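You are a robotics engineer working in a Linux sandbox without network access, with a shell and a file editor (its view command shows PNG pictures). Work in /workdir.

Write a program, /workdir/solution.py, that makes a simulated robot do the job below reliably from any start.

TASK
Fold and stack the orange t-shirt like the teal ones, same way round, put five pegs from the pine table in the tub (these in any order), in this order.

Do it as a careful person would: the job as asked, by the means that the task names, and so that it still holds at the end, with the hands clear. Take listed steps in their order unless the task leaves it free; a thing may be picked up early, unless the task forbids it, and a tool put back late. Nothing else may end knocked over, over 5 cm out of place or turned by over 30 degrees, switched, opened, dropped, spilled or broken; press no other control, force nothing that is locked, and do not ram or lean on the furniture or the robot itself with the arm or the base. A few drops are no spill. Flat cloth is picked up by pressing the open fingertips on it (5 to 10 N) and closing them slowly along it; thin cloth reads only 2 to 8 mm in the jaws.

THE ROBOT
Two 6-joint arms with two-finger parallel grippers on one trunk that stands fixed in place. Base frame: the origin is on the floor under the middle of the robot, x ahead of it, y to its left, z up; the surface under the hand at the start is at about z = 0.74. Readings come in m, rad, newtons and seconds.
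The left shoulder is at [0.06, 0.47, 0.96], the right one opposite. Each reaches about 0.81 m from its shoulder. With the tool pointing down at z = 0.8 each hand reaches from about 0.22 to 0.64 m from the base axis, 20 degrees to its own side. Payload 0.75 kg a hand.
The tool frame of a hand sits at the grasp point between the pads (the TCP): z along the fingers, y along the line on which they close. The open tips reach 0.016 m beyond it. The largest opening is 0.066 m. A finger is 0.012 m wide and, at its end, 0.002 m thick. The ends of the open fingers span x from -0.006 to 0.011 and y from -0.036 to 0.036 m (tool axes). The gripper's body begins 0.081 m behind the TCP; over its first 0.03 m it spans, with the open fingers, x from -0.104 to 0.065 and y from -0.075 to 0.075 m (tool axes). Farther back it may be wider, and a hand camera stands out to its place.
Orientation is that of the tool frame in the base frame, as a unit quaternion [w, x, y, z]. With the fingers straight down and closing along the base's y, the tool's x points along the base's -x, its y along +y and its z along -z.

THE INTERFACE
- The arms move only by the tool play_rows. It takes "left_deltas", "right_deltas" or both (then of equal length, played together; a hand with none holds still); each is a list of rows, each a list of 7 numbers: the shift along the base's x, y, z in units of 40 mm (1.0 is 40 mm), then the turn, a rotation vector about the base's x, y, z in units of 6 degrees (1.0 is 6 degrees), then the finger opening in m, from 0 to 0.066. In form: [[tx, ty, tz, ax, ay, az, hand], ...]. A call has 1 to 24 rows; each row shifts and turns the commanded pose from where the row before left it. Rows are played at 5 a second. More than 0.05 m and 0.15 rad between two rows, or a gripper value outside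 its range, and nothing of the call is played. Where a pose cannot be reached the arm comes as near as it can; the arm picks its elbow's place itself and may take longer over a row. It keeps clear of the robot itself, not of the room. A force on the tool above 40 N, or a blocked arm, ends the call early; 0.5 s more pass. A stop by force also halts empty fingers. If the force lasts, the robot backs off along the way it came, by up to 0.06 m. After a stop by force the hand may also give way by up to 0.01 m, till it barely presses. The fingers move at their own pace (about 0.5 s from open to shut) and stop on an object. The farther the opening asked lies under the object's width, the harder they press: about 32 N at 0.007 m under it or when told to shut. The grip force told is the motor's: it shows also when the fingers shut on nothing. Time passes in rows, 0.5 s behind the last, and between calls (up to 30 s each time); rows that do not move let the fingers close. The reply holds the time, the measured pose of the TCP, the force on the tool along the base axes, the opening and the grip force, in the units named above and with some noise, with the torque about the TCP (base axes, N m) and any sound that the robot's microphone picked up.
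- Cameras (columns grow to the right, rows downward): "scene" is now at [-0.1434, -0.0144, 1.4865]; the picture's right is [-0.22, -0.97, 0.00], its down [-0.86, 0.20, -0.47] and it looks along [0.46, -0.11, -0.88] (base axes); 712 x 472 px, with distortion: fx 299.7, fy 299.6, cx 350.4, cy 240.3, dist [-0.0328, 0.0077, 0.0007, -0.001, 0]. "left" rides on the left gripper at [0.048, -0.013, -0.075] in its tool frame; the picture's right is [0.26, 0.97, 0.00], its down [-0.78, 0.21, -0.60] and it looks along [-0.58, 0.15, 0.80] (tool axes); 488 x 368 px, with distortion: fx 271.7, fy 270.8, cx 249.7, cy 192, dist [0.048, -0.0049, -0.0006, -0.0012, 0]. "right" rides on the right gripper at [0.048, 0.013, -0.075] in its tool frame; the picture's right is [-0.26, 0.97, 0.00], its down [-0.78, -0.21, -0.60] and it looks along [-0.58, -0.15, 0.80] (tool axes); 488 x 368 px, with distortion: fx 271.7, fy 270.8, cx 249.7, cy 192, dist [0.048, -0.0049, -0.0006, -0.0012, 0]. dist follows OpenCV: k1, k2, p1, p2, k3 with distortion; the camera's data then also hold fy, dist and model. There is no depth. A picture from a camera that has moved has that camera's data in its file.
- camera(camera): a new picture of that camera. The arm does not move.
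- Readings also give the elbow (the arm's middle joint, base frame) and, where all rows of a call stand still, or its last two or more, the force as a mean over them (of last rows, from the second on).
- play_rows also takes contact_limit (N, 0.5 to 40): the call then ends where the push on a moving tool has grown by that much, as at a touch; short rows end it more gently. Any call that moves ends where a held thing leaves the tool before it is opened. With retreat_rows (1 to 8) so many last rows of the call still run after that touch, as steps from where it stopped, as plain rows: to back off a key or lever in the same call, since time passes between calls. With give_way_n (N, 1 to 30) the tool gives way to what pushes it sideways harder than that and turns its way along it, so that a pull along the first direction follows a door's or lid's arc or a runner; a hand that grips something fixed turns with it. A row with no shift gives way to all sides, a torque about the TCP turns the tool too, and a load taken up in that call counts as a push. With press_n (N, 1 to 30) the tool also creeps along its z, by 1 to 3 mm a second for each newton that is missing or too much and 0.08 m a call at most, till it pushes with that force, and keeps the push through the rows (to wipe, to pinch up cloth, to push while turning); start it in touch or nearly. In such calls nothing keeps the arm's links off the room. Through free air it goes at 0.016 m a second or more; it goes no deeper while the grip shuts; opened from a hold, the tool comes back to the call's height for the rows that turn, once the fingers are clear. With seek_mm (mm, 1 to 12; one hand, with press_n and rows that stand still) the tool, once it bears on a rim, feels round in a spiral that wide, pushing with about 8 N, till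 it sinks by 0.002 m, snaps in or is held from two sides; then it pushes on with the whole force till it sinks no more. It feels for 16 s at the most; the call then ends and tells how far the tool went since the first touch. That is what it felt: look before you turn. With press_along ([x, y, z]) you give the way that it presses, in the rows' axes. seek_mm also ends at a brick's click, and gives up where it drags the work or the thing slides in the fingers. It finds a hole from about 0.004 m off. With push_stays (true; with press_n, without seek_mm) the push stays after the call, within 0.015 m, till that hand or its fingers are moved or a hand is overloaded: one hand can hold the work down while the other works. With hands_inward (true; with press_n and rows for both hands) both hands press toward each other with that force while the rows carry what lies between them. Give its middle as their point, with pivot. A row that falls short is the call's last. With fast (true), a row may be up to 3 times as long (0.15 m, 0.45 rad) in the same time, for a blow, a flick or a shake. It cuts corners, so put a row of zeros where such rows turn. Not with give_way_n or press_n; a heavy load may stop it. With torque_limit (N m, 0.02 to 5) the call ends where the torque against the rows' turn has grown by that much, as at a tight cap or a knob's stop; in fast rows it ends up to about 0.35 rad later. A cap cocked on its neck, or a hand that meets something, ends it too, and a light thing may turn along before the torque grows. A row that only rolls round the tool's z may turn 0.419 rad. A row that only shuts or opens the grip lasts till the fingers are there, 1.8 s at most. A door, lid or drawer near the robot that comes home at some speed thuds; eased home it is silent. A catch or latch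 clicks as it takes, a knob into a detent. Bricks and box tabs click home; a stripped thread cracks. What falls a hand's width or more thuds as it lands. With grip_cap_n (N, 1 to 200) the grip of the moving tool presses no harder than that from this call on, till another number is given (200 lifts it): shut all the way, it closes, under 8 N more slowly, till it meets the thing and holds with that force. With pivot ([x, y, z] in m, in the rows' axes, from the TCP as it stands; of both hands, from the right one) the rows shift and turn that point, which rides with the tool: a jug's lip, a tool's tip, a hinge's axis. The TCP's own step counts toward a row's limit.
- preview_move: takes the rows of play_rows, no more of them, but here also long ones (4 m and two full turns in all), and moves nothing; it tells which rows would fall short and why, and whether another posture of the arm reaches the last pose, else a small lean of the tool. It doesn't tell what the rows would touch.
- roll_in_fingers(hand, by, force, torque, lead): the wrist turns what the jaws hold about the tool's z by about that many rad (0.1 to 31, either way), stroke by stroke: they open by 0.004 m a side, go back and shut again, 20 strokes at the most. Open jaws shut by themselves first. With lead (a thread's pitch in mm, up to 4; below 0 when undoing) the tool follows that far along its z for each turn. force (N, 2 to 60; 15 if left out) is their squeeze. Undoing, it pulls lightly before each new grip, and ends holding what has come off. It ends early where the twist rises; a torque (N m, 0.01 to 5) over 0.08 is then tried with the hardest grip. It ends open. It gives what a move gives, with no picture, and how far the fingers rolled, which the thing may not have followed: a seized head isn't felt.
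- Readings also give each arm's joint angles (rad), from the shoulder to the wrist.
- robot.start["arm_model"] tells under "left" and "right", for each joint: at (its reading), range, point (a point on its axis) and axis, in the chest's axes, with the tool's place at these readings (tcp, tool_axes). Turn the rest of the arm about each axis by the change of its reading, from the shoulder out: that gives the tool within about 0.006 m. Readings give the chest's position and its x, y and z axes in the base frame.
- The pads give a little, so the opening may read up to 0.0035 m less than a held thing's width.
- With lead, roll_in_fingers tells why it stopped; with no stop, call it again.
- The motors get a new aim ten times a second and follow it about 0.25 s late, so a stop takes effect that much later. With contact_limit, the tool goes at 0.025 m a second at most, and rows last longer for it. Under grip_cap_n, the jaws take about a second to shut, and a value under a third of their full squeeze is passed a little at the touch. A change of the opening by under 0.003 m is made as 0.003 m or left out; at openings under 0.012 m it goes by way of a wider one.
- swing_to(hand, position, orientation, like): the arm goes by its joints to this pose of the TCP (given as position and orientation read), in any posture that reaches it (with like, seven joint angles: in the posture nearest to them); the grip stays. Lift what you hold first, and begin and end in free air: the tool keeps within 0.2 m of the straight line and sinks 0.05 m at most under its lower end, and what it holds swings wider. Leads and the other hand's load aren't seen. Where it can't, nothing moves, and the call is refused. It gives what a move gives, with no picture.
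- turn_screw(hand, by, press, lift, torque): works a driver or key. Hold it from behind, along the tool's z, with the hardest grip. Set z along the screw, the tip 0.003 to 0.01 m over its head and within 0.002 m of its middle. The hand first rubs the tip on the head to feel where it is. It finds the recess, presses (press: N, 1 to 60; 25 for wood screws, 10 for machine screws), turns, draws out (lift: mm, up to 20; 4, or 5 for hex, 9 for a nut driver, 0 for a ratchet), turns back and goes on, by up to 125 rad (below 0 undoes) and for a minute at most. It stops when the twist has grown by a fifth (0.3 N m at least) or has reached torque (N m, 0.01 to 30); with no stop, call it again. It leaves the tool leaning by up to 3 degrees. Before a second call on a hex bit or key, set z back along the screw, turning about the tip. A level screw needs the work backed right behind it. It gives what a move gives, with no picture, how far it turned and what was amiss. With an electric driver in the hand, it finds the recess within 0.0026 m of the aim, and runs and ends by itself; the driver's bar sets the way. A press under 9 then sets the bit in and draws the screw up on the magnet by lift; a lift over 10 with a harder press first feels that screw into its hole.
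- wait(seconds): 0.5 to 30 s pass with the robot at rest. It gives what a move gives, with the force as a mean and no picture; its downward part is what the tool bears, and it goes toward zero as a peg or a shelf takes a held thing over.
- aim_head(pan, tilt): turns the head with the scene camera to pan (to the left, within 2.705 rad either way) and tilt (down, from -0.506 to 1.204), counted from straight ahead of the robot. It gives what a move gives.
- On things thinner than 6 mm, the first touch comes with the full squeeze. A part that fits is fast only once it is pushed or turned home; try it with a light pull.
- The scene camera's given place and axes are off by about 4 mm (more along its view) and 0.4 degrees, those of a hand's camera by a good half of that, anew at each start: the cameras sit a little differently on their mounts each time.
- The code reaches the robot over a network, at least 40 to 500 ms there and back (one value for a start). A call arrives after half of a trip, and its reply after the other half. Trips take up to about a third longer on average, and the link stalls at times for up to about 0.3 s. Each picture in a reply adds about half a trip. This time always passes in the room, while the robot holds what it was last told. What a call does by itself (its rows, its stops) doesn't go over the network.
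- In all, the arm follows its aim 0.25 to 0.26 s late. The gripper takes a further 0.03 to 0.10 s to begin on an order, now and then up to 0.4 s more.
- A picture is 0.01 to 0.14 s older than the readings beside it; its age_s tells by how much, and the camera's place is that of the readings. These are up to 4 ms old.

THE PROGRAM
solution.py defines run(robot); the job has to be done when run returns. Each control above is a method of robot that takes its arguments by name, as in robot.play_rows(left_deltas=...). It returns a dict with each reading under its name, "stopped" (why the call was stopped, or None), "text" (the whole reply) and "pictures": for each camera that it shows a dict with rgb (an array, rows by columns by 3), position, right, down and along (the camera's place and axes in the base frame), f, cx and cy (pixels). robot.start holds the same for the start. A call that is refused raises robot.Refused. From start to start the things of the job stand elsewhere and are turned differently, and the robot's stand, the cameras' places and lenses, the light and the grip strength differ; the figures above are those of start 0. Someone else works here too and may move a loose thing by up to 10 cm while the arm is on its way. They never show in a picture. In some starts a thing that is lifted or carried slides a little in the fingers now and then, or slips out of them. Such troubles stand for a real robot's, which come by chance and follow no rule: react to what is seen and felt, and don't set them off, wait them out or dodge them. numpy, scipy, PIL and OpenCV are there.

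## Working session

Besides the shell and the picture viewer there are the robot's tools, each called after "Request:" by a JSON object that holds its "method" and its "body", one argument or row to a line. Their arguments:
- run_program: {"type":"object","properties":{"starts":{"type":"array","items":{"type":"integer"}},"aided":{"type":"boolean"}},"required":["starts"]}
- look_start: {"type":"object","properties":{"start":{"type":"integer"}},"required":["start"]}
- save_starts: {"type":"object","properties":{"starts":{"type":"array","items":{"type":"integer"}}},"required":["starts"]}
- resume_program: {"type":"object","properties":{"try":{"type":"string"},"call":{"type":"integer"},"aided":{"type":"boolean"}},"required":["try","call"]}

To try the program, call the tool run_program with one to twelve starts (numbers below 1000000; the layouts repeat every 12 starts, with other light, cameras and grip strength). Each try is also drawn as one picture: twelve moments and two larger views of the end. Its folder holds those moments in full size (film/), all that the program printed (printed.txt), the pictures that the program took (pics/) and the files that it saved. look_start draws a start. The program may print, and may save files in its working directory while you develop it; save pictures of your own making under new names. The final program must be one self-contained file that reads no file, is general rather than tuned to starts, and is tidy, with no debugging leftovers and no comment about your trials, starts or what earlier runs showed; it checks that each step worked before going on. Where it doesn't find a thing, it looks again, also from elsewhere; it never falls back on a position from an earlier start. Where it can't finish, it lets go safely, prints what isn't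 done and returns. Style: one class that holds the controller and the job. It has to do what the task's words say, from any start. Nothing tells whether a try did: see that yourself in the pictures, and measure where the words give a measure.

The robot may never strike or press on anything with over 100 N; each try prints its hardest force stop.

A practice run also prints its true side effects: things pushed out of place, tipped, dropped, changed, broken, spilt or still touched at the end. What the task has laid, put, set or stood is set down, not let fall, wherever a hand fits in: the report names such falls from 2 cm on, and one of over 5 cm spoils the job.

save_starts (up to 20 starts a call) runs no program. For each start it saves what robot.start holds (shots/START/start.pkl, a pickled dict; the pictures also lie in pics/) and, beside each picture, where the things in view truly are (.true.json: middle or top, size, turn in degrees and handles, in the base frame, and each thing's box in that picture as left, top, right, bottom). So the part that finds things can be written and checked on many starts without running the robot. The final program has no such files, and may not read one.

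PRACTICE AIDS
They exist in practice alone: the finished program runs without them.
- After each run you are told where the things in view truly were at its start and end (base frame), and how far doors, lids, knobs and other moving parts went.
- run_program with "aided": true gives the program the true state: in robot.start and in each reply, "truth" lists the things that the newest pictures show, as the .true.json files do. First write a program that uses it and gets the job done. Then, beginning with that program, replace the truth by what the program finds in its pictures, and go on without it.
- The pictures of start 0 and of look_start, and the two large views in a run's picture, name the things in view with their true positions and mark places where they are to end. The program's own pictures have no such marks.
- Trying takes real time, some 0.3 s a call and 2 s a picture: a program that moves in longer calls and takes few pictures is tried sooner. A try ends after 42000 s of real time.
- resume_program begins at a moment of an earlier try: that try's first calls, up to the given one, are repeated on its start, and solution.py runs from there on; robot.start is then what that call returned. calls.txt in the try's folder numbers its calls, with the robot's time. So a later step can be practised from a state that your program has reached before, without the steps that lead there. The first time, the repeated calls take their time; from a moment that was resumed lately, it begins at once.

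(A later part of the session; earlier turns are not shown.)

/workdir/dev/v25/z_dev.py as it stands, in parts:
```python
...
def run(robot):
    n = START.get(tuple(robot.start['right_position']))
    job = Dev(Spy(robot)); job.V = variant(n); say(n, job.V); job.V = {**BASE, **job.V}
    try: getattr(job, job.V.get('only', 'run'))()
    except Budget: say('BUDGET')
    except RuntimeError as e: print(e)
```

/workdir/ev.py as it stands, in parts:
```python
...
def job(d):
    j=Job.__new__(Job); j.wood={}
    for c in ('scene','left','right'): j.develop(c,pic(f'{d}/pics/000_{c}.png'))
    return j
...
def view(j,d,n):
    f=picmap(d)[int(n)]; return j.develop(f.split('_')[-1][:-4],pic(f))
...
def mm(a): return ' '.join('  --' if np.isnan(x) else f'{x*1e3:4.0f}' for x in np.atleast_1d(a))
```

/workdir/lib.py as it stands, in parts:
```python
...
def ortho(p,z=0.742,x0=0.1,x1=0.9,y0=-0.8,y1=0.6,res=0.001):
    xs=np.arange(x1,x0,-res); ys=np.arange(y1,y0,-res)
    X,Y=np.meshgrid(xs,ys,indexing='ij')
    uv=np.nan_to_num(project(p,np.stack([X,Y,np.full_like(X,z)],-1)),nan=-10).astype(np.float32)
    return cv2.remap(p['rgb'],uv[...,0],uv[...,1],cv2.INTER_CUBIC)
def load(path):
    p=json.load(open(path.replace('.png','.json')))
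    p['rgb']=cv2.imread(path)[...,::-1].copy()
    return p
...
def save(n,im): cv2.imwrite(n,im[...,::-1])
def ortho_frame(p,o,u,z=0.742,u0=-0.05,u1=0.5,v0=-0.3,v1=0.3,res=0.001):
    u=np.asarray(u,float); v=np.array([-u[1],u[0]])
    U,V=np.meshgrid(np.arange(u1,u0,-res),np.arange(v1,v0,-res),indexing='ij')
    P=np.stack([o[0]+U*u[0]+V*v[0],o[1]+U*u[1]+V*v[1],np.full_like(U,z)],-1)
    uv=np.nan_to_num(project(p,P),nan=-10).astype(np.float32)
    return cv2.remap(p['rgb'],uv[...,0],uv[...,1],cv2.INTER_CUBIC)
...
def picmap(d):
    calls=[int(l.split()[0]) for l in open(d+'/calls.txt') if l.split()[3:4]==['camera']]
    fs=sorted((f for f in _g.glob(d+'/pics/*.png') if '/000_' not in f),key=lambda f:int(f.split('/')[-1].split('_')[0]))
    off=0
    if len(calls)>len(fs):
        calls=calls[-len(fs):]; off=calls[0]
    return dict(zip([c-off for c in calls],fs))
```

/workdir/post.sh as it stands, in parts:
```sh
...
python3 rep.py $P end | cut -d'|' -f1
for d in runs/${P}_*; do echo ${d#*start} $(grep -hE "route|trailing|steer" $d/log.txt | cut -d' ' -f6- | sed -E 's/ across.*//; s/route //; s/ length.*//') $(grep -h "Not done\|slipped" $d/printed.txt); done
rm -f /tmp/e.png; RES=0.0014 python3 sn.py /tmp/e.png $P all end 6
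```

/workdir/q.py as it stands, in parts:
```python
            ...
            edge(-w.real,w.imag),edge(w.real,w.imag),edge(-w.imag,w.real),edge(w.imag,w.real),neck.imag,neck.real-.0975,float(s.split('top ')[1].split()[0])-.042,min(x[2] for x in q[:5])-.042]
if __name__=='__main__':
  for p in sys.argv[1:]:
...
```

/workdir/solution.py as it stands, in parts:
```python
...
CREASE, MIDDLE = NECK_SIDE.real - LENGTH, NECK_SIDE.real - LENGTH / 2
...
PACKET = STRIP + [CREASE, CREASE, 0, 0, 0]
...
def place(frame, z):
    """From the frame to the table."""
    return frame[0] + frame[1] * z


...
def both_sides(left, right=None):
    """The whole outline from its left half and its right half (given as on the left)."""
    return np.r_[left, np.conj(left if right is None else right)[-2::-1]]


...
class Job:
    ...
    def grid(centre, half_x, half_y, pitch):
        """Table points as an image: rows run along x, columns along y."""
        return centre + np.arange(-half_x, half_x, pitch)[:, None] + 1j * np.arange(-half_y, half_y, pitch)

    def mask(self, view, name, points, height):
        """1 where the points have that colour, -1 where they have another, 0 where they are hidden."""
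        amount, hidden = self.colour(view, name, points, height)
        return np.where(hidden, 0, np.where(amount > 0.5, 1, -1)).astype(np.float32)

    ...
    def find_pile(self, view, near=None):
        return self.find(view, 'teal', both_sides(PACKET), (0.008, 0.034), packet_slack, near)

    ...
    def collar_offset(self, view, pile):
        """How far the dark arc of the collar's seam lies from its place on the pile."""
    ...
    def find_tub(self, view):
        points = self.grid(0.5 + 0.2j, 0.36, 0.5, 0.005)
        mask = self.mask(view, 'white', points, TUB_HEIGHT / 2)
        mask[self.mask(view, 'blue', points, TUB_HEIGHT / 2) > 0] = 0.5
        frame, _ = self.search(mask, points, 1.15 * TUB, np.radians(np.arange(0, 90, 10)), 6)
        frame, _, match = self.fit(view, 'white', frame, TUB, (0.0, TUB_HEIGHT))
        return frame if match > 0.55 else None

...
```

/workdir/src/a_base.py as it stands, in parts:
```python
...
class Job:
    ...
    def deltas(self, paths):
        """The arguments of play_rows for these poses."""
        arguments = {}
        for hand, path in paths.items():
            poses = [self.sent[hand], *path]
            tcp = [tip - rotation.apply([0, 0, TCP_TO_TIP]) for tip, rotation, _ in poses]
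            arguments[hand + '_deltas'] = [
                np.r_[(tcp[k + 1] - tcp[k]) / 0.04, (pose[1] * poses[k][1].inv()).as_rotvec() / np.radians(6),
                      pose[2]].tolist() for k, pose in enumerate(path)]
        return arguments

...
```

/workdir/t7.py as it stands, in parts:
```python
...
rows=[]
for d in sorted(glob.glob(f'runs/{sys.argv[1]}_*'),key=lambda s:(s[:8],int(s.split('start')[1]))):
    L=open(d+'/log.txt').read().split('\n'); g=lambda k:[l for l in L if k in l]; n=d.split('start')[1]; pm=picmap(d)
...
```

Request:
{"method": "run_program", "body": {
  "starts": [500004,500005,500006,500007,500008,500009,500010,500011,500012,500013,500014,500015],
  "aided": false
}}

```text
start 500004: the program ran to its end; ended at 362 s after 220 calls; force stops 1, the hardest at 40 N; side effects: peg was let fall 3 cm into its place; picture: runs/048_start500004/film.png
truly, at the start (base frame, m): orange t-shirt middle [0.441, -0.265, 0.742], its own corners (two of the hem, then the upper outer ends) [[0.228, -0.454, 0.742], [0.193, -0.123, 0.742], [0.529, -0.001, 0.743], [0.582, -0.504, 0.743]], the middle of its top edge [0.643, -0.243, 0.742], 100% lying open; peg middle [0.304, 0.161, 0.748], turned 112.0 degrees; peg tub top [0.739, 0.26, 0.744], turned 75.0 degrees; peg middle [0.327, -0.06, 0.748], turned -169.0 degrees; peg middle [0.59, 0.117, 0.748], turned -60.0 degrees; peg middle [0.236, 0.002, 0.748], turned 89.0 degrees; peg middle [0.469, 0.12, 0.748], turned -23.0 degrees
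truly, at the end (base frame, m): orange t-shirt middle [0.353, -0.619, 0.794], its own corners (two of the hem, then the upper outer ends) [[0.442, -0.552, 0.787], [0.437, -0.678, 0.788], [0.417, -0.597, 0.787], [0.401, -0.665, 0.801]], the middle of its top edge [0.458, -0.628, 0.784], 26% lying open; peg middle [0.755, 0.251, 0.752], turned 76.0 degrees; peg tub top [0.739, 0.261, 0.744], turned 75.0 degrees; peg middle [0.73, 0.261, 0.752], turned 86.0 degrees; peg middle [0.737, 0.276, 0.766], turned -123.0 degrees; peg middle [0.783, 0.255, 0.752], turned 75.0 degrees; peg middle [0.778, 0.265, 0.767], turned -99.0 degrees; folded teal t-shirt middle [0.356, -0.616, 0.771], turned -90.0 degrees; folded teal t-shirt middle [0.355, -0.613, 0.75], turned -93.0 degrees

start 500005: the program ran to its end; ended at 324 s after 231 calls; force stops 0; side effects: none; picture: runs/048_start500005/film.png
truly, at the start (base frame, m): orange t-shirt middle [0.441, -0.265, 0.742], its own corners (two of the hem, then the upper outer ends) [[0.228, -0.454, 0.742], [0.193, -0.123, 0.742], [0.529, -0.001, 0.743], [0.582, -0.504, 0.743]], the middle of its top edge [0.643, -0.243, 0.742], 100% lying open; peg middle [0.417, 0.182, 0.748], turned -141.0 degrees; peg tub top [0.699, 0.21, 0.744], turned -175.0 degrees; peg middle [0.51, 0.151, 0.748], turned 153.0 degrees; peg middle [0.346, -0.03, 0.748], turned -105.0 degrees; peg middle [0.472, 0.042, 0.748], turned -131.0 degrees; peg middle [0.368, 0.057, 0.748], turned -48.0 degrees
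truly, at the end (base frame, m): orange t-shirt middle [0.346, -0.653, 0.794], its own corners (two of the hem, then the upper outer ends) [[0.433, -0.575, 0.794], [0.429, -0.711, 0.787], [0.41, -0.632, 0.787], [0.394, -0.677, 0.801]], the middle of its top edge [0.452, -0.63, 0.783], 28% lying open; peg middle [0.744, 0.219, 0.752], turned 85.0 degrees; peg tub top [0.704, 0.211, 0.744], turned -176.0 degrees; peg middle [0.724, 0.22, 0.752], turned -91.0 degrees; peg middle [0.704, 0.219, 0.752], turned 93.0 degrees; peg middle [0.741, 0.217, 0.768], turned -88.0 degrees; peg middle [0.717, 0.21, 0.768], turned -91.0 degrees; folded teal t-shirt middle [0.36, -0.652, 0.771], turned -80.0 degrees; folded teal t-shirt middle [0.36, -0.642, 0.75], turned -83.0 degrees

start 500006: the program ran to its end; ended at 406 s after 233 calls; force stops 1, the hardest at 40 N; side effects: none; picture: runs/048_start500006/film.png
truly, at the start (base frame, m): orange t-shirt middle [0.473, -0.122, 0.742], its own corners (two of the hem, then the upper outer ends) [[0.259, -0.31, 0.742], [0.226, 0.021, 0.742], [0.562, 0.141, 0.743], [0.612, -0.361, 0.743]], the middle of its top edge [0.675, -0.102, 0.742], 100% lying open; peg middle [0.372, 0.347, 0.748], turned 4.0 degrees; peg tub top [0.597, 0.313, 0.744], turned -99.0 degrees; peg middle [0.732, 0.304, 0.748], turned -12.0 degrees; peg middle [0.358, 0.184, 0.748], turned -87.0 degrees; peg middle [0.265, 0.137, 0.748], turned -62.0 degrees; peg middle [0.496, 0.165, 0.748], turned -126.0 degrees; tub middle [0.597, 0.313, 0.762], turned -99.0 degrees
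truly, at the end (base frame, m): orange t-shirt middle [0.364, -0.514, 0.796], its own corners (two of the hem, then the upper outer ends) [[0.447, -0.44, 0.787], [0.43, -0.577, 0.787], [0.406, -0.443, 0.795], [0.402, -0.558, 0.807]], the middle of its top edge [0.471, -0.481, 0.783], 25% lying open; peg middle [0.644, 0.303, 0.752], turned -94.0 degrees; peg tub top [0.601, 0.312, 0.744], turned -99.0 degrees; peg middle [0.602, 0.311, 0.752], turned -87.0 degrees; peg middle [0.568, 0.32, 0.752], turned -84.0 degrees; peg middle [0.619, 0.317, 0.752], turned -86.0 degrees; peg middle [0.585, 0.325, 0.752], turned -86.0 degrees; folded teal t-shirt middle [0.374, -0.502, 0.771], turned -86.0 degrees; folded teal t-shirt middle [0.374, -0.497, 0.75], turned -89.0 degrees

start 500007: the program ran to its end; ended at 423 s after 243 calls; force stops 1, the hardest at 40 N; side effects: none; picture: runs/048_start500007/film.png
truly, at the start (base frame, m): orange t-shirt middle [0.506, -0.167, 0.742], its own corners (two of the hem, then the upper outer ends) [[0.296, -0.361, 0.742], [0.256, -0.03, 0.742], [0.59, 0.097, 0.743], [0.65, -0.404, 0.743]], the middle of its top edge [0.707, -0.143, 0.742], 100% lying open; peg middle [0.361, 0.118, 0.748], turned 0.0 degrees; peg tub top [0.693, 0.413, 0.744], turned 105.0 degrees; peg middle [0.285, 0.066, 0.748], turned -93.0 degrees; peg middle [0.308, 0.221, 0.748], turned 75.0 degrees; peg middle [0.645, 0.145, 0.748], turned -155.0 degrees; peg middle [0.531, 0.215, 0.748], turned -158.0 degrees; tub middle [0.693, 0.413, 0.762], turned 105.0 degrees
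truly, at the end (base frame, m): orange t-shirt middle [0.484, -0.534, 0.795], its own corners (two of the hem, then the upper outer ends) [[0.556, -0.514, 0.787], [0.555, -0.604, 0.787], [0.524, -0.509, 0.797], [0.524, -0.596, 0.801]], the middle of its top edge [0.599, -0.541, 0.783], 27% lying open; peg middle [0.716, 0.427, 0.752], turned 103.0 degrees; peg tub top [0.693, 0.413, 0.744], turned 105.0 degrees; peg middle [0.699, 0.422, 0.752], turned -82.0 degrees; peg middle [0.68, 0.421, 0.752], turned -76.0 degrees; peg middle [0.709, 0.432, 0.768], turned 108.0 degrees; peg middle [0.689, 0.425, 0.768], turned 107.0 degrees; folded teal t-shirt middle [0.492, -0.535, 0.771], turned -99.0 degrees; folded teal t-shirt middle [0.49, -0.536, 0.75], turned -102.0 degrees

start 500008: the program ran to its end; ended at 414 s after 256 calls; force stops 0; side effects: none; picture: runs/048_start500008/film.png
truly, at the start (base frame, m): orange t-shirt middle [0.441, -0.065, 0.742], its own corners (two of the hem, then the upper outer ends) [[0.228, -0.254, 0.742], [0.193, 0.077, 0.742], [0.529, 0.199, 0.743], [0.582, -0.304, 0.743]], the middle of its top edge [0.643, -0.043, 0.742], 100% lying open; peg middle [0.445, 0.352, 0.748], turned -130.0 degrees; peg tub top [0.696, 0.247, 0.744], turned -69.0 degrees; peg middle [0.225, 0.296, 0.748], turned -3.0 degrees; peg middle [0.305, 0.368, 0.748], turned 87.0 degrees; peg middle [0.444, 0.209, 0.748], turned 23.0 degrees; peg middle [0.63, 0.395, 0.748], turned 106.0 degrees
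truly, at the end (base frame, m): orange t-shirt middle [0.332, -0.39, 0.793], its own corners (two of the hem, then the upper outer ends) [[0.392, -0.325, 0.787], [0.415, -0.429, 0.787], [0.392, -0.339, 0.798], [0.394, -0.461, 0.797]], the middle of its top edge [0.453, -0.386, 0.78], 28% lying open; peg tub top [0.691, 0.245, 0.744], turned -66.0 degrees; peg middle [0.682, 0.248, 0.752], turned 107.0 degrees; peg middle [0.712, 0.265, 0.763], turned -65.0 degrees; peg middle [0.687, 0.246, 0.768], turned 115.0 degrees; folded teal t-shirt middle [0.336, -0.394, 0.771], turned -93.0 degrees; folded teal t-shirt middle [0.334, -0.393, 0.75], turned -95.0 degrees

start 500009: the program ran to its end; ended at 333 s after 224 calls; force stops 0; side effects: none; picture: runs/048_start500009/film.png
truly, at the start (base frame, m): orange t-shirt middle [0.43, -0.168, 0.742], its own corners (two of the hem, then the upper outer ends) [[0.209, -0.348, 0.742], [0.189, -0.016, 0.742], [0.529, 0.091, 0.743], [0.561, -0.412, 0.743]], the middle of its top edge [0.632, -0.155, 0.742], 100% lying open; peg middle [0.568, 0.142, 0.748], turned 24.0 degrees; peg tub top [0.571, 0.384, 0.744], turned 38.0 degrees; peg middle [0.341, 0.242, 0.748], turned -97.0 degrees; peg middle [0.289, 0.104, 0.748], turned -61.0 degrees; peg middle [0.696, 0.166, 0.748], turned 57.0 degrees; peg middle [0.254, 0.244, 0.748], turned 159.0 degrees; tub middle [0.571, 0.384, 0.762], turned 38.0 degrees
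truly, at the end (base frame, m): orange t-shirt middle [0.366, -0.524, 0.794], its own corners (two of the hem, then the upper outer ends) [[0.45, -0.457, 0.788], [0.453, -0.594, 0.788], [0.418, -0.503, 0.787], [0.413, -0.577, 0.798]], the middle of its top edge [0.469, -0.534, 0.784], 27% lying open; peg middle [0.583, 0.363, 0.752], turned -139.0 degrees; peg tub top [0.571, 0.384, 0.744], turned 38.0 degrees; peg middle [0.571, 0.377, 0.752], turned 43.0 degrees; peg middle [0.542, 0.405, 0.752], turned 48.0 degrees; peg middle [0.591, 0.349, 0.752], turned 37.0 degrees; peg middle [0.556, 0.397, 0.752], turned 48.0 degrees; folded teal t-shirt middle [0.369, -0.522, 0.771], turned -94.0 degrees; folded teal t-shirt middle [0.367, -0.523, 0.75], turned -96.0 degrees; tub middle [0.571, 0.384, 0.762], turned 38.0 degrees

start 500010: the program ran to its end; ended at 342 s after 221 calls; force stops 0; side effects: none; picture: runs/048_start500010/film.png
truly, at the start (base frame, m): orange t-shirt middle [0.47, -0.166, 0.742], its own corners (two of the hem, then the upper outer ends) [[0.266, -0.365, 0.742], [0.216, -0.036, 0.742], [0.545, 0.1, 0.742], [0.621, -0.399, 0.743]], the middle of its top edge [0.67, -0.136, 0.742], 100% lying open; peg middle [0.349, 0.16, 0.748], turned 10.0 degrees; peg tub top [0.754, 0.379, 0.744], turned -99.0 degrees; peg middle [0.421, 0.223, 0.748], turned 171.0 degrees; peg middle [0.351, 0.246, 0.748], turned -96.0 degrees; peg middle [0.622, 0.283, 0.748], turned 161.0 degrees; peg middle [0.461, 0.147, 0.748], turned -156.0 degrees
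truly, at the end (base frame, m): orange t-shirt middle [0.329, -0.509, 0.794], its own corners (two of the hem, then the upper outer ends) [[0.398, -0.421, 0.789], [0.413, -0.537, 0.791], [0.376, -0.465, 0.787], [0.381, -0.565, 0.798]], the middle of its top edge [0.443, -0.508, 0.783], 27% lying open; peg middle [0.775, 0.363, 0.752], turned 85.0 degrees; peg tub top [0.746, 0.381, 0.744], turned -99.0 degrees; peg middle [0.748, 0.367, 0.752], turned 82.0 degrees; peg middle [0.729, 0.378, 0.752], turned -100.0 degrees; peg middle [0.762, 0.367, 0.768], turned -100.0 degrees; peg middle [0.739, 0.375, 0.768], turned -101.0 degrees; folded teal t-shirt middle [0.333, -0.506, 0.771], turned -92.0 degrees; folded teal t-shirt middle [0.331, -0.5, 0.75], turned -92.0 degrees

start 500011: the program ran to its end; ended at 333 s after 228 calls; force stops 0; side effects: peg was let fall 2 cm into its place; picture: runs/048_start500011/film.png
truly, at the start (base frame, m): orange t-shirt middle [0.456, -0.265, 0.742], its own corners (two of the hem, then the upper outer ends) [[0.253, -0.466, 0.742], [0.201, -0.137, 0.742], [0.53, 0.002, 0.743], [0.609, -0.497, 0.743]], the middle of its top edge [0.656, -0.234, 0.742], 100% lying open; peg middle [0.279, -0.047, 0.748], turned 59.0 degrees; peg tub top [0.727, 0.302, 0.744], turned -100.0 degrees; peg middle [0.403, 0.048, 0.748], turned -93.0 degrees; peg middle [0.268, 0.188, 0.748], turned -10.0 degrees; peg middle [0.536, 0.031, 0.748], turned -4.0 degrees; peg middle [0.574, 0.121, 0.748], turned 94.0 degrees
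truly, at the end (base frame, m): orange t-shirt middle [0.361, -0.651, 0.795], its own corners (two of the hem, then the upper outer ends) [[0.454, -0.625, 0.787], [0.442, -0.724, 0.787], [0.405, -0.638, 0.791], [0.397, -0.722, 0.801]], the middle of its top edge [0.463, -0.674, 0.786], 26% lying open; peg middle [0.729, 0.302, 0.752], turned -111.0 degrees; peg tub top [0.712, 0.305, 0.744], turned -100.0 degrees; peg middle [0.709, 0.31, 0.752], turned -108.0 degrees; peg middle [0.689, 0.309, 0.752], turned 71.0 degrees; peg middle [0.723, 0.3, 0.768], turned 73.0 degrees; peg middle [0.7, 0.307, 0.768], turned -101.0 degrees; folded teal t-shirt middle [0.367, -0.649, 0.771], turned -97.0 degrees; folded teal t-shirt middle [0.365, -0.651, 0.75], turned -99.0 degrees
truly, parts that move: top dark chest of drawers dark drawer slides from 0 (shut) to 313 (open) mm: 0 at the start, 0 to 0 on the way, 0 at the end

start 500012: the program ran to its end; ended at 310 s after 215 calls; force stops 0; side effects: none; picture: runs/048_start500012/film.png
truly, at the start (base frame, m): orange t-shirt middle [0.441, -0.265, 0.742], its own corners (two of the hem, then the upper outer ends) [[0.228, -0.454, 0.742], [0.193, -0.123, 0.742], [0.529, -0.001, 0.743], [0.582, -0.504, 0.743]], the middle of its top edge [0.643, -0.243, 0.742], 100% lying open; peg middle [0.479, 0.058, 0.748], turned 35.0 degrees; peg tub top [0.687, 0.298, 0.744], turned 105.0 degrees; peg middle [0.379, 0.184, 0.748], turned -112.0 degrees; peg middle [0.361, 0.087, 0.748], turned -169.0 degrees; peg middle [0.577, 0.062, 0.748], turned 154.0 degrees; peg middle [0.347, 0.01, 0.748], turned 170.0 degrees
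truly, at the end (base frame, m): orange t-shirt middle [0.353, -0.635, 0.793], its own corners (two of the hem, then the upper outer ends) [[0.426, -0.544, 0.794], [0.45, -0.664, 0.787], [0.375, -0.591, 0.788], [0.406, -0.655, 0.794]], the middle of its top edge [0.456, -0.61, 0.783], 28% lying open; peg middle [0.719, 0.317, 0.752], turned -75.0 degrees; peg tub top [0.686, 0.298, 0.744], turned 105.0 degrees; peg middle [0.688, 0.307, 0.752], turned 109.0 degrees; peg middle [0.664, 0.298, 0.752], turned 100.0 degrees; peg middle [0.702, 0.314, 0.752], turned -66.0 degrees; peg middle [0.684, 0.303, 0.768], turned 104.0 degrees; folded teal t-shirt middle [0.36, -0.629, 0.771], turned -72.0 degrees; folded teal t-shirt middle [0.358, -0.623, 0.75], turned -74.0 degrees

start 500013: the program ran to its end; ended at 426 s after 231 calls; force stops 0; side effects: none; picture: runs/048_start500013/film.png
truly, at the start (base frame, m): orange t-shirt middle [0.441, -0.065, 0.742], its own corners (two of the hem, then the upper outer ends) [[0.228, -0.254, 0.742], [0.193, 0.077, 0.742], [0.529, 0.199, 0.743], [0.582, -0.304, 0.743]], the middle of its top edge [0.643, -0.043, 0.742], 100% lying open; peg middle [0.477, 0.252, 0.748], turned -14.0 degrees; peg tub top [0.485, 0.381, 0.744], turned 180.0 degrees; peg middle [0.682, 0.378, 0.748], turned 17.0 degrees; peg middle [0.317, 0.33, 0.748], turned 176.0 degrees; peg middle [0.281, 0.264, 0.748], turned -143.0 degrees; peg middle [0.63, 0.251, 0.748], turned 26.0 degrees; tub middle [0.485, 0.381, 0.762], turned 180.0 degrees
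truly, at the end (base frame, m): orange t-shirt middle [0.402, -0.451, 0.794], its own corners (two of the hem, then the upper outer ends) [[0.487, -0.388, 0.796], [0.481, -0.49, 0.786], [0.459, -0.409, 0.797], [0.458, -0.474, 0.803]], the middle of its top edge [0.511, -0.426, 0.783], 29% lying open; peg middle [0.516, 0.383, 0.752], turned 86.0 degrees; peg tub top [0.485, 0.381, 0.744], turned 180.0 degrees; peg middle [0.487, 0.394, 0.752], turned 93.0 degrees; peg middle [0.465, 0.391, 0.752], turned -87.0 degrees; peg middle [0.503, 0.395, 0.763], turned -97.0 degrees; peg middle [0.481, 0.392, 0.768], turned -92.0 degrees; folded teal t-shirt middle [0.409, -0.443, 0.771], turned -78.0 degrees; folded teal t-shirt middle [0.408, -0.434, 0.75], turned -81.0 degrees; tub middle [0.485, 0.381, 0.762], turned 180.0 degrees

start 500014: the program ran to its end; ended at 398 s after 238 calls; force stops 0; side effects: none; picture: runs/048_start500014/film.png
truly, at the start (base frame, m): orange t-shirt middle [0.488, -0.175, 0.742], its own corners (two of the hem, then the upper outer ends) [[0.275, -0.364, 0.742], [0.24, -0.033, 0.742], [0.576, 0.088, 0.743], [0.628, -0.414, 0.743]], the middle of its top edge [0.69, -0.153, 0.742], 100% lying open; peg middle [0.234, 0.299, 0.748], turned -171.0 degrees; peg tub top [0.745, 0.326, 0.744], turned 103.0 degrees; peg middle [0.57, 0.427, 0.748], turned 174.0 degrees; peg middle [0.42, 0.201, 0.748], turned -153.0 degrees; peg middle [0.536, 0.246, 0.748], turned -16.0 degrees; peg middle [0.606, 0.146, 0.748], turned -41.0 degrees; tub middle [0.745, 0.326, 0.762], turned 103.0 degrees
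truly, at the end (base frame, m): orange t-shirt middle [0.368, -0.577, 0.795], its own corners (two of the hem, then the upper outer ends) [[0.463, -0.526, 0.795], [0.433, -0.648, 0.79], [0.369, -0.599, 0.786], [0.407, -0.637, 0.808]], the middle of its top edge [0.481, -0.548, 0.783], 27% lying open; peg middle [0.778, 0.344, 0.752], turned 108.0 degrees; peg tub top [0.741, 0.329, 0.744], turned 105.0 degrees; peg middle [0.76, 0.347, 0.752], turned 98.0 degrees; peg middle [0.742, 0.337, 0.752], turned 92.0 degrees; peg middle [0.775, 0.351, 0.768], turned -67.0 degrees; peg middle [0.746, 0.343, 0.768], turned -68.0 degrees; folded teal t-shirt middle [0.375, -0.564, 0.771], turned -87.0 degrees; folded teal t-shirt middle [0.375, -0.559, 0.75], turned -89.0 degrees
truly, parts that move: top dark chest of drawers dark drawer slides from 0 (shut) to 313 (open) mm: 0 at the start, 0 to 0 on the way, 0 at the end; second dark chest of drawers dark drawer slides from 0 (shut) to 313 (open) mm: 0 at the start, 0 to 0 on the way, 0 at the end

start 500015: the program ran to its end; ended at 309 s after 227 calls; force stops 0; side effects: none; picture: runs/048_start500015/film.png
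truly, at the start (base frame, m): orange t-shirt middle [0.491, -0.214, 0.742], its own corners (two of the hem, then the upper outer ends) [[0.278, -0.404, 0.742], [0.243, -0.073, 0.742], [0.579, 0.049, 0.743], [0.632, -0.453, 0.743]], the middle of its top edge [0.693, -0.193, 0.742], 100% lying open; peg middle [0.353, 0.138, 0.748], turned 177.0 degrees; peg tub top [0.72, 0.288, 0.744], turned -30.0 degrees; peg middle [0.286, 0.235, 0.748], turned -139.0 degrees; peg middle [0.578, 0.211, 0.748], turned -39.0 degrees; peg middle [0.542, 0.137, 0.748], turned 166.0 degrees; peg middle [0.299, 0.037, 0.748], turned 115.0 degrees; tub middle [0.72, 0.288, 0.762], turned -30.0 degrees
truly, at the end (base frame, m): orange t-shirt middle [0.413, -0.587, 0.794], its own corners (two of the hem, then the upper outer ends) [[0.481, -0.51, 0.785], [0.487, -0.627, 0.788], [0.459, -0.521, 0.796], [0.479, -0.635, 0.802]], the middle of its top edge [0.525, -0.558, 0.775], 27% lying open; peg middle [0.74, 0.265, 0.752], turned -112.0 degrees; peg tub top [0.712, 0.291, 0.744], turned -32.0 degrees; peg middle [0.698, 0.286, 0.752], turned -117.0 degrees; peg middle [0.682, 0.297, 0.752], turned -106.0 degrees; peg middle [0.721, 0.27, 0.752], turned 70.0 degrees; peg middle [0.7, 0.281, 0.768], turned -120.0 degrees; folded teal t-shirt middle [0.41, -0.588, 0.771], turned -76.0 degrees; folded teal t-shirt middle [0.409, -0.578, 0.75], turned -78.0 degrees
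```

```bash
cd /workdir && mkdir -p dev/v26 && cp src/[a-c]_*.py src/z_dev.py solution.py dev/v26/ && cat > fq.py <<'E'
# fq.py prefix : measures of unaided runs from their pictures -> /tmp/e.png (pile), /tmp/t.png (tub), /tmp/s.png (all top views)
from ev import *
def tops(d):
    j=job(d); m=picmap(d); R=[n for n in m if 'right' in m[n]]; pos={n:np.array(json.load(open(m[n][:-3]+'json'))['position']) for n in R}
    T=[n for n in R if np.linalg.norm(pos[n]-pos[R[-1]])<0.025]
    j.note=lambda *a:0; s=max(n for n in m if 'scene' in m[n] and n<T[0]); pile=j.find_pile(view(j,d,s))[0]
    return j,T,j.find_pile(view(j,d,T[0]),pile)[0],m
def measure(j,v,f):
    G=j.grid(MIDDLE+0j,0.17,0.16,0.001)
    m=j.mask(v,'orange',place(f,G),0.056); o=cv2.morphologyEx((m>0).astype(np.uint8),cv2.MORPH_OPEN,np.ones((4,4)))
    c=max(cv2.findContours(o,cv2.RETR_EXTERNAL,cv2.CHAIN_APPROX_NONE)[0],key=cv2.contourArea); o[:]=0; cv2.drawContours(o,[c],-1,1,-1)
    h=np.zeros_like(o); cv2.drawContours(h,[cv2.convexHull(c)],-1,1,-1); o|=h&cv2.dilate((m==0).astype(np.uint8),np.ones((5,5)))
    z=G[o>0]-MIDDLE
    an=np.radians(np.arange(-20,20,.5)); ar=[np.ptp((z*np.exp(-1j*t)).real)*np.ptp((z*np.exp(-1j*t)).imag) for t in an]; t=an[np.argmin(ar)]; w=z*np.exp(-1j*t)
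    def edge(a,b):
        k=np.round(b*1e3).astype(int); k-=k.min(); e=np.full(k.max()+1,-1.); np.maximum.at(e,k,a); return e.max()-np.median(e[len(e)//10:-len(e)//10])
    try: c=j.collar_offset(v,f)
    except RuntimeError: c=np.nan+0j
    return [np.ptp(w.real),np.ptp(w.imag),len(z)*1e-6/min(ar)/10,np.degrees(t)/1e3,-z.real.min()-.1145,z.real.max()-.1145,-z.imag.min()-.0945,z.imag.max()-.0945,
            edge(-w.real,w.imag),edge(w.real,w.imag),edge(-w.imag,w.real),edge(w.imag,w.real),c.imag,c.real]
def show(v,f,tag,res):
    im=ortho_frame(v,[f[0].real,f[0].imag],[f[1].real,f[1].imag],0.795,0.18,0.5,-.15,.15,res).astype(np.float32); im=np.clip(im*200/np.percentile(im[...,0],90),0,255).astype(np.uint8)
    P=both_sides(PACKET); cv2.polylines(im,[np.round(np.c_[(.15-P.imag)/res,(.5-P.real)/res]).astype(np.int32)],True,(0,255,255),1); cv2.putText(im,tag,(3,14),0,0.5,(0,0,255),2); return im
def sheet(name,ims,cols):
    ims=ims+[np.zeros_like(ims[0])]*(-len(ims)%cols); save(name,np.vstack([np.hstack(ims[i:i+cols]) for i in range(0,len(ims),cols)]))
if __name__=='__main__':
    E,U,S,R=[],[],[],[]
    for d in sorted(glob.glob(f'runs/{sys.argv[1]}_*')):
        st=d.split('start')[1]
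        try: j,T,f,m=tops(d); v=view(j,d,T[-1]); r=measure(j,v,f)
        except Exception as e: print(st,'no top view',e); continue
        R.append(r); print(st,mm(r[:4]),'|',mm(r[4:8]),'|',mm(r[8:12]),'|',mm(r[12:]),len(T)-1,open(d+'/printed.txt').read().strip()[:80])
        E.append(show(v,f,st,0.0014)); S+=[show(view(j,d,n),f,f'{st[-2:]} #{n}',0.002) for n in T[1:]]
        v=view(j,d,max(n for n in m if 'scene' in m[n])); t=j.find_tub(v)
        im=ortho(v,0.76,0.18,0.86,-0.14,0.5,0.0028).astype(np.float32); U.append(np.clip(im*200/np.percentile(im[...,0],90),0,255).astype(np.uint8))
    for fn in (np.median,np.std): r=fn(R,axis=0); print('      ',mm(r[:4]),'|',mm(r[4:8]),'|',mm(r[8:12]),'|',mm(r[12:]))
    print('          L    W fill  rot | over: near far r l  | stick near far r l  | collar v,u looks')
    sheet('/tmp/e.png',E,6); sheet('/tmp/t.png',U,6); sheet('/tmp/s.png',S,11)
E
python3 fq.py 048
```

```text
500004  219  199   84   -6 |   -5    1   11   -4 |    5    8    4   16 |  -11    3 2 
500005  230  203   87    4 |    4   -0   -3   16 |    1   10    8    7 |   11   -1 2 
500006  230  189   85    8 |    1    7    6   -4 |    4   10   12    3 |   17    3 3 
500007  227  186   88    2 |   -4    4   -5    2 |    4    8    9    5 |   13   13 3 
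500008  235  186   89    0 |    1    5   -8    5 |    3    5    4   12 |   11   15 2 
500009  225  200   85    2 |   -4    2    4    7 |    5   10    5   13 |   -3    3 2 
500010  226  191   89   -1 |   -4    2    5   -3 |    3    7    1    7 |   -5    9 4 
500011  223  182   88   -4 |   -3   -1    2   -9 |    5    8    4    8 |  -11    1 2 
500012  222  206   86   -2 |    0   -5   13    3 |    4    8    5    9 |   -9    1 2 
500013  226  198   88    1 |   -1   -1    5    4 |    3    9    6    8 |    3    5 2 
500014  235  188   87    2 |   -1    7    9   -9 |    1    8   10    4 |   13    9 3 
500015  226  188   88    0 |   -8    5    1   -2 |    3    5    8    6 |    1   23 2 
        226  190   88    1 |   -2    2    5   -0 |    3    8    6    7 |    2    4
          5    7    2    4 |    3    3    6    7 |    1    2    3    4 |   10    7
          L    W fill  rot | over: near far r l  | stick near far r l  | collar v,u looks
```

View /tmp/e.png

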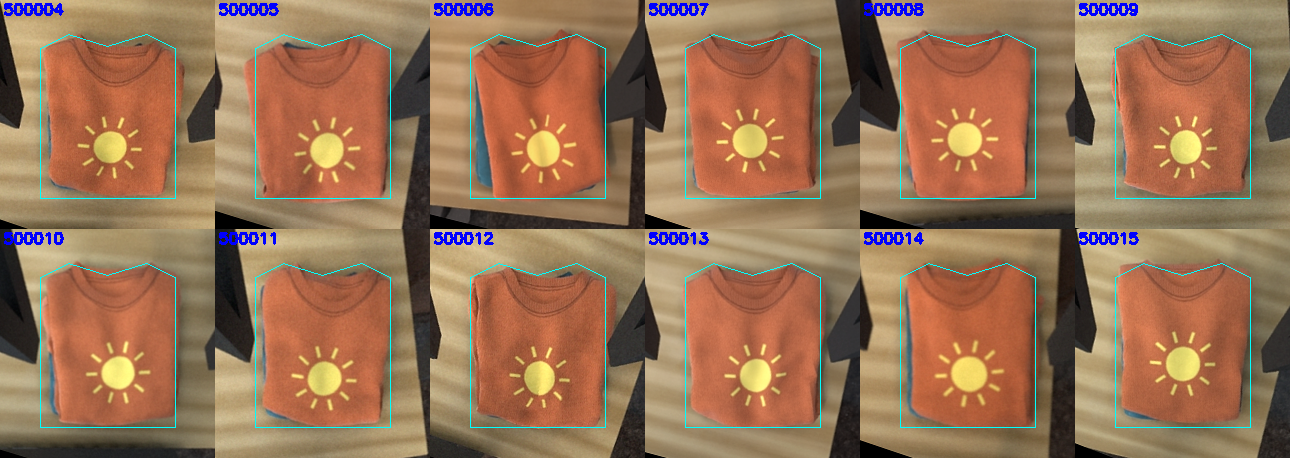

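View /tmp/t.png

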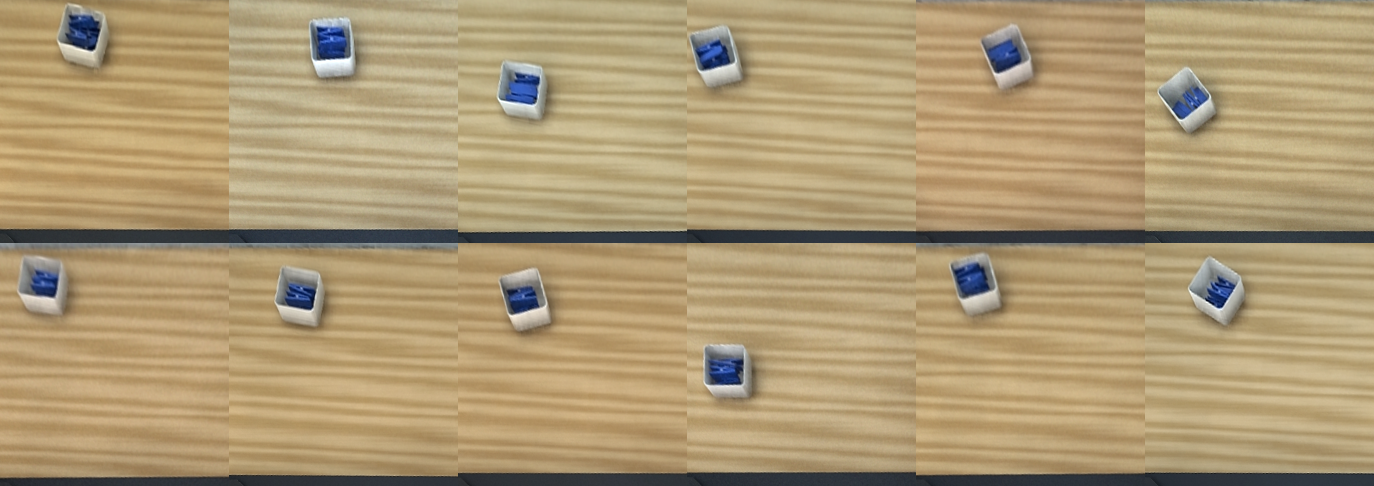

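```bash
cd /workdir && tail -n 12 src/v1[5-9].py src/v2[0-3].py | cut -c1-330; df -h . | tail -1; python3 - <<'E'
from lib import *
d='runs/048_start500008'; m=picmap(d); r=max(n for n in m if 'right' in m[n])
ims=[ortho(load(f),0.76,0.18,0.8,0.1,0.5,0.0025) for n,f in m.items() if n>r and 'scene' in f]
save('/tmp/a.png',np.hstack(ims))
E
```

```text
==> src/v15.py <==
BASE = {'w': 0.04, 'in': 0.003, **dict(at=0.5, anchor=1, line=0.098, du=0.016, H=(0.05, 0.05), bow=(0, 0), end=(0.02, 0.032), lean=0.61, ro=0.012, sweep=0.055, sdir=0.3,
        cap={}, sl={}, only='shirt', stop='sides')}
def variant(n):
    k = [0, 1, 2, 3, 4, 5, 6, 7, 8, 9, 10, 11].index(n); V = {}
    H = [0.035, 0.05, 0.065]
    V.update(H=(H[k % 3], H[(k + 1) % 3]), bow=([0, -0.025][k // 3 % 2], [-0.025, 0][k // 3 % 2]))
    if k >= 6: V.update(w=0.032)
    return V

==> src/v16.py <==
BASE = {'w': 0.036, 'in': 0.0, **dict(line=0.096, du=0.016, H=(0.055, 0.06), bow=(0, -0.012), end=(0.02, 0.028), lean=0.61, ro=0.012, sweep=0.05, sdir=0.3,
        regrip='bb', hw=0.05, hL=0.035, hu=0.012, collar=0.49, hx=0.2, top=0.228, tl=0.84, ue=0.39, x0=0.245, comp=1,
        cL=0.035, cw=0.05, run=0.35, R=0.11, straight=0.16, uh=(0.1, 0.07, 0.105), eu=0.02, eh=0.066, el=0.5)}
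def variant(n):
    k = n % 12; V = {}
    if k % 2: V.update(regrip='cb')
    if k % 4 >= 2: V.update(ro=0.008)
    V.update(uh=[(0.1, 0.09, 0.11), (0.085, 0.06, 0.1), (0.1, 0.06, 0.09)][k % 3])
    if k >= 6: V.update(el=0.0, eh=0.06)
    return V

==> src/v17.py <==
BASE = {'w': 0.036, 'in': 0.0, **dict(line=0.098, du=0.016, H=(0.055, 0.06), bow=(0, -0.012), end=(0.027, 0.028), lean=0.61, ro=0.012, sweep=0.04, sdir=0.3,
        hw=0.05, hL=0.035, hu=0.012, collar=0.49, hx=0.2, top=0.228, tl=0.84, ue=0.365, x0=0.243, comp=1, hs=0,
        run=0.35, R=0.11, trail=0.1, straight=0.16, uh=(0.11, 0.095, 0.11), eu=0.005, eh=0.062, back=0.0, th=0)}
def variant(n):
    k = (n or 0) % 12; V = {}
    if k % 2: V.update(hs=0.04)
    if k % 4 >= 2: V.update(back=0.02, th=-0.004)
    return V

==> src/v18.py <==
BASE = {'w': 0.036, 'in': 0.0, **dict(line=(0.095, 0.101), du=0.016, H=(0.055, 0.06), bow=(0, -0.012), end=(0.027, 0.028), lean=0.61, ro=0.012, sweep=0.04, sdir=0.3,
        hw=0.05, hL=0.035, hu=0.012, collar=0.49, hx=0.2, top=0.228, tl=0.84, ue=0.355, x0=0.243, comp=1, hs=0, hv=-0.004,
        run=0.35, R=0.11, trail=0.135, straight=0.16, uh=(0.11, 0.095, 0.11), eu=0.005, eh=0.065, back=0.0, th=0.004, peak=0.15)}
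def variant(n):
    k = (n or 0) % 12; V = dict(peak=(0.13, 0.15, 0.17)[k % 3])
    if k % 4 < 2: V.update(hs=0.04)
    return V

==> src/v19.py <==
BASE = {'w': 0.036, 'in': 0.0, **dict(line=(0.095, 0.101), du=0.016, H=(0.055, 0.06), bow=(0, -0.012), end=(0.027, 0.028), lean=0.61, ro=0.012, sweep=0.04, sdir=0.3,
        hw=0.05, hL=0.035, hu=0.012, collar=0.49, hx=0.2, top=0.228, tl=0.84, ue=0.355, x0=0.243, comp=1, hs=0.04, hv=-0.004,
        run=0.35, R=0.11, trail=0.124, straight=0.16, uh=(0.095, 0.11), eu=0.005, eh=0.065, back=0.0, th=0.004, peak=0.135,
        fd=(0, 0.04, 0.1, 0.2, 0.35), fh=(0.06, 0.085, 0.11, 0.11, 0.11), ft=(0,) * 5, fl=(0, -0.3, -0.7, -0.5, -0.2), reach=0.67, snaps=(), late=(0.38, 0.31, 0.24, 0.17, 0.06))}
def variant(n):
    k = (n or 0) % 12; V = dict(only='shirt')
    if k % 2: V.update(R=0.08, straight=0.22, reach=0.68)
    if k % 4 >= 2: V.update(uh=(0.08, 0.1), hs=0)
    return V

==> src/v20.py <==
BASE = {'w': 0.036, 'in': 0.0, **dict(line=(0.095, 0.1), du=0.016, H=(0.055, 0.06), bow=(0, -0.012), end=(0.027, 0.028), lean=0.61, ro=0.012, sweep=0.04, sdir=0.3,
        hw=0.05, hL=0.035, hu=0.012, collar=0.49, hx=0.2, top=0.228, tl=0.84, ue=0.35, x0=0.243, comp=1, hs=0.04, hv=-0.004,
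        R=0.08, trail=0.124, straight=0.22, reach=0.68, uh=0.098, eu=0.005, th=0.004, a0=0.18, K=(1.0, 1.5))}
def variant(n):
    k = (n or 0) % 12; V = dict(only='shirt')
    if k % 2: V.update(hs=0)
    return V

==> src/v21.py <==
BASE = {'w': 0.036, 'in': 0.0, **dict(line=(0.095, 0.1), du=0.016, H=(0.055, 0.06), bow=(0, -0.012), end=(0.027, 0.028), lean=0.61, ro=0.012, sweep=0.04, sdir=0.3,
        hw=0.05, hL=0.035, hu=0.012, collar=0.49, hx=0.2, top=0.228, tl=0.84, ue=0.35, x0=0.243, comp=1, hs=0, hv=0.003,
        R=0.08, trail=0.124, straight=0.22, reach=0.68, uh=0.098, eu=0.005, th=0.004, a0=0.18, K=(1.0, 1.5))}
def variant(n):
    k = (n or 0) % 12; V = dict()
    if k % 2: V.update(hv=0.009)
    return V

==> src/v22.py <==
BASE = {'w': 0.036, 'in': 0.0, **dict(line=(0.091, 0.096), du=0.016, H=(0.055, 0.06), bow=(0, -0.012), end=(0.027, 0.028), lean=0.61, ro=0.012, sweep=0.04, sdir=0.3,
        hw=0.05, hL=0.035, hu=0.012, collar=0.49, hx=0.2, top=0.228, tl=0.84, ue=0.35, x0=0.243, comp=1, hs=0, hv=0.0,
        R=0.08, trail=0.124, straight=0.22, reach=0.68, uh=0.098, eu=0.007, th=0.004, a0=0.2, K=(1.0, 1.5))}
def variant(n):
    k = (n or 0) % 12; V = dict()
    if k % 2: V.update(du=0.027, line=(0.089, 0.094))
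    return V

==> src/v23.py <==
BASE = {'w': 0.036, 'in': 0.0, **dict(line=(0.093, 0.098), du=0.025, H=(0.055, 0.06), bow=(-0.011, -0.014), end=(0.027, 0.028), lean=0.61, ro=0.012, sweep=0.04, sdir=0.3,
        hw=0.05, hL=0.035, hu=0.012, collar=0.49, hx=0.2, top=0.228, tl=0.84, ue=0.35, x0=0.243, comp=1, hs=0, hv=0.004,
        R=0.08, trail=0.124, straight=0.22, reach=0.68, uh=0.098, eu=0.007, th=0.004, a0=0.19, K=(1.0, 1.5), pg=-0.005, pw=0.05, ph=0.046, pn=2)}
def variant(n):
    return {}
/dev/vda        252G  5.1G   77G   7% /
```

View /tmp/a.png

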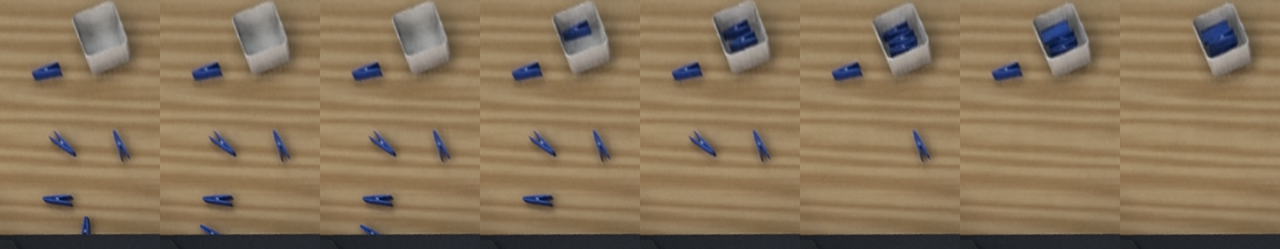

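```bash
cd /workdir && python3 - <<'E'
from lib import *
d='runs/048_start500008'; m=picmap(d); r=max(n for n in m if 'right' in m[n])
S=[n for n in m if n>r and 'scene' in m[n]]; print(S)
L=[n for n in m if S[0]<n<S[3] and 'left' in m[n]]; print(L)
ims=[cv2.putText(cv2.resize(cv2.imread(m[n]),None,fx=.55,fy=.55),str(n),(3,14),0,0.5,(0,0,255),2) for n in L]
ims+=[np.zeros_like(ims[0])]*(-len(ims)%5)
cv2.imwrite('/tmp/a.png',np.vstack([np.hstack(ims[i:i+5]) for i in range(0,len(ims),5)]))
print(' | '.join(open(d+'/calls.txt').read().split('\n')[S[0]-1:S[3]]).replace('play_rows','p').replace(' s ',' '))
for d in sorted(_g.glob('runs/048_*')) if 0 else sorted(__import__('glob').glob('runs/04[248]_*')):
    m=picmap(d); r=max(n for n in m if 'right' in m[n]); print(d[5:],sum(n>r and 'scene' in m[n] for n in m),end='; ')
E
```

```text
[122, 140, 155, 175, 194, 214, 236, 256]
[125, 128, 130, 143, 145, 158, 160, 167]
122 217.6 camera | 123 220.1 p | 124 221.7 p | 125 222.0 camera | 126 225.9 p | 127 227.5 p | 128 227.8 camera | 129 229.1 p | 130 229.4 camera | 131 230.5 p | 132 231.5 p | 133 232.4 p | 134 233.4 p | 135 235.4 p | 136 236.6 p | 137 237.7 p | 138 242.3 p | 139 243.4 swing_to | 140 243.6 camera | 141 248.0 p | 142 249.6 p | 143 249.9 camera | 144 251.2 p | 145 251.5 camera | 146 252.6 p | 147 253.6 p | 148 254.6 p | 149 255.5 p | 150 257.5 p | 151 258.7 p | 152 259.9 p | 153 264.5 p | 154 265.5 swing_to | 155 265.7 camera | 156 270.1 p | 157 271.7 p | 158 272.0 camera | 159 273.3 p | 160 273.6 camera | 161 274.7 p | 162 275.9 p | 163 277.8 p | 164 278.8 p | 165 280.2 p | 166 283.7 p | 167 283.9 camera | 168 285.6 p | 169 286.8 p | 170 287.7 p | 171 289.2 p | 172 291.2 p | 173 295.0 p | 174 296.0 swing_to | 175 296.2 camera
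042_start100 7; 042_start101 8; 042_start102 7; 042_start103 7; 042_start104 7; 042_start105 7; 042_start106 7; 042_start107 10; 042_start96 7; 042_start97 7; 042_start98 7; 042_start99 7; 044_start60 8; 044_start61 7; 044_start62 7; 044_start63 6; 044_start64 7; 044_start65 7; 044_start66 7; 044_start67 7; 044_start68 6; 044_start69 7; 044_start70 7; 044_start71 7; 048_start500004 6; 048_start500005 6; 048_start500006 6; 048_start500007 7; 048_start500008 8; 048_start500009 7; 048_start500010 6; 048_start500011 7; 048_start500012 6; 048_start500013 6; 048_start500014 6; 048_start500015 7; 
```

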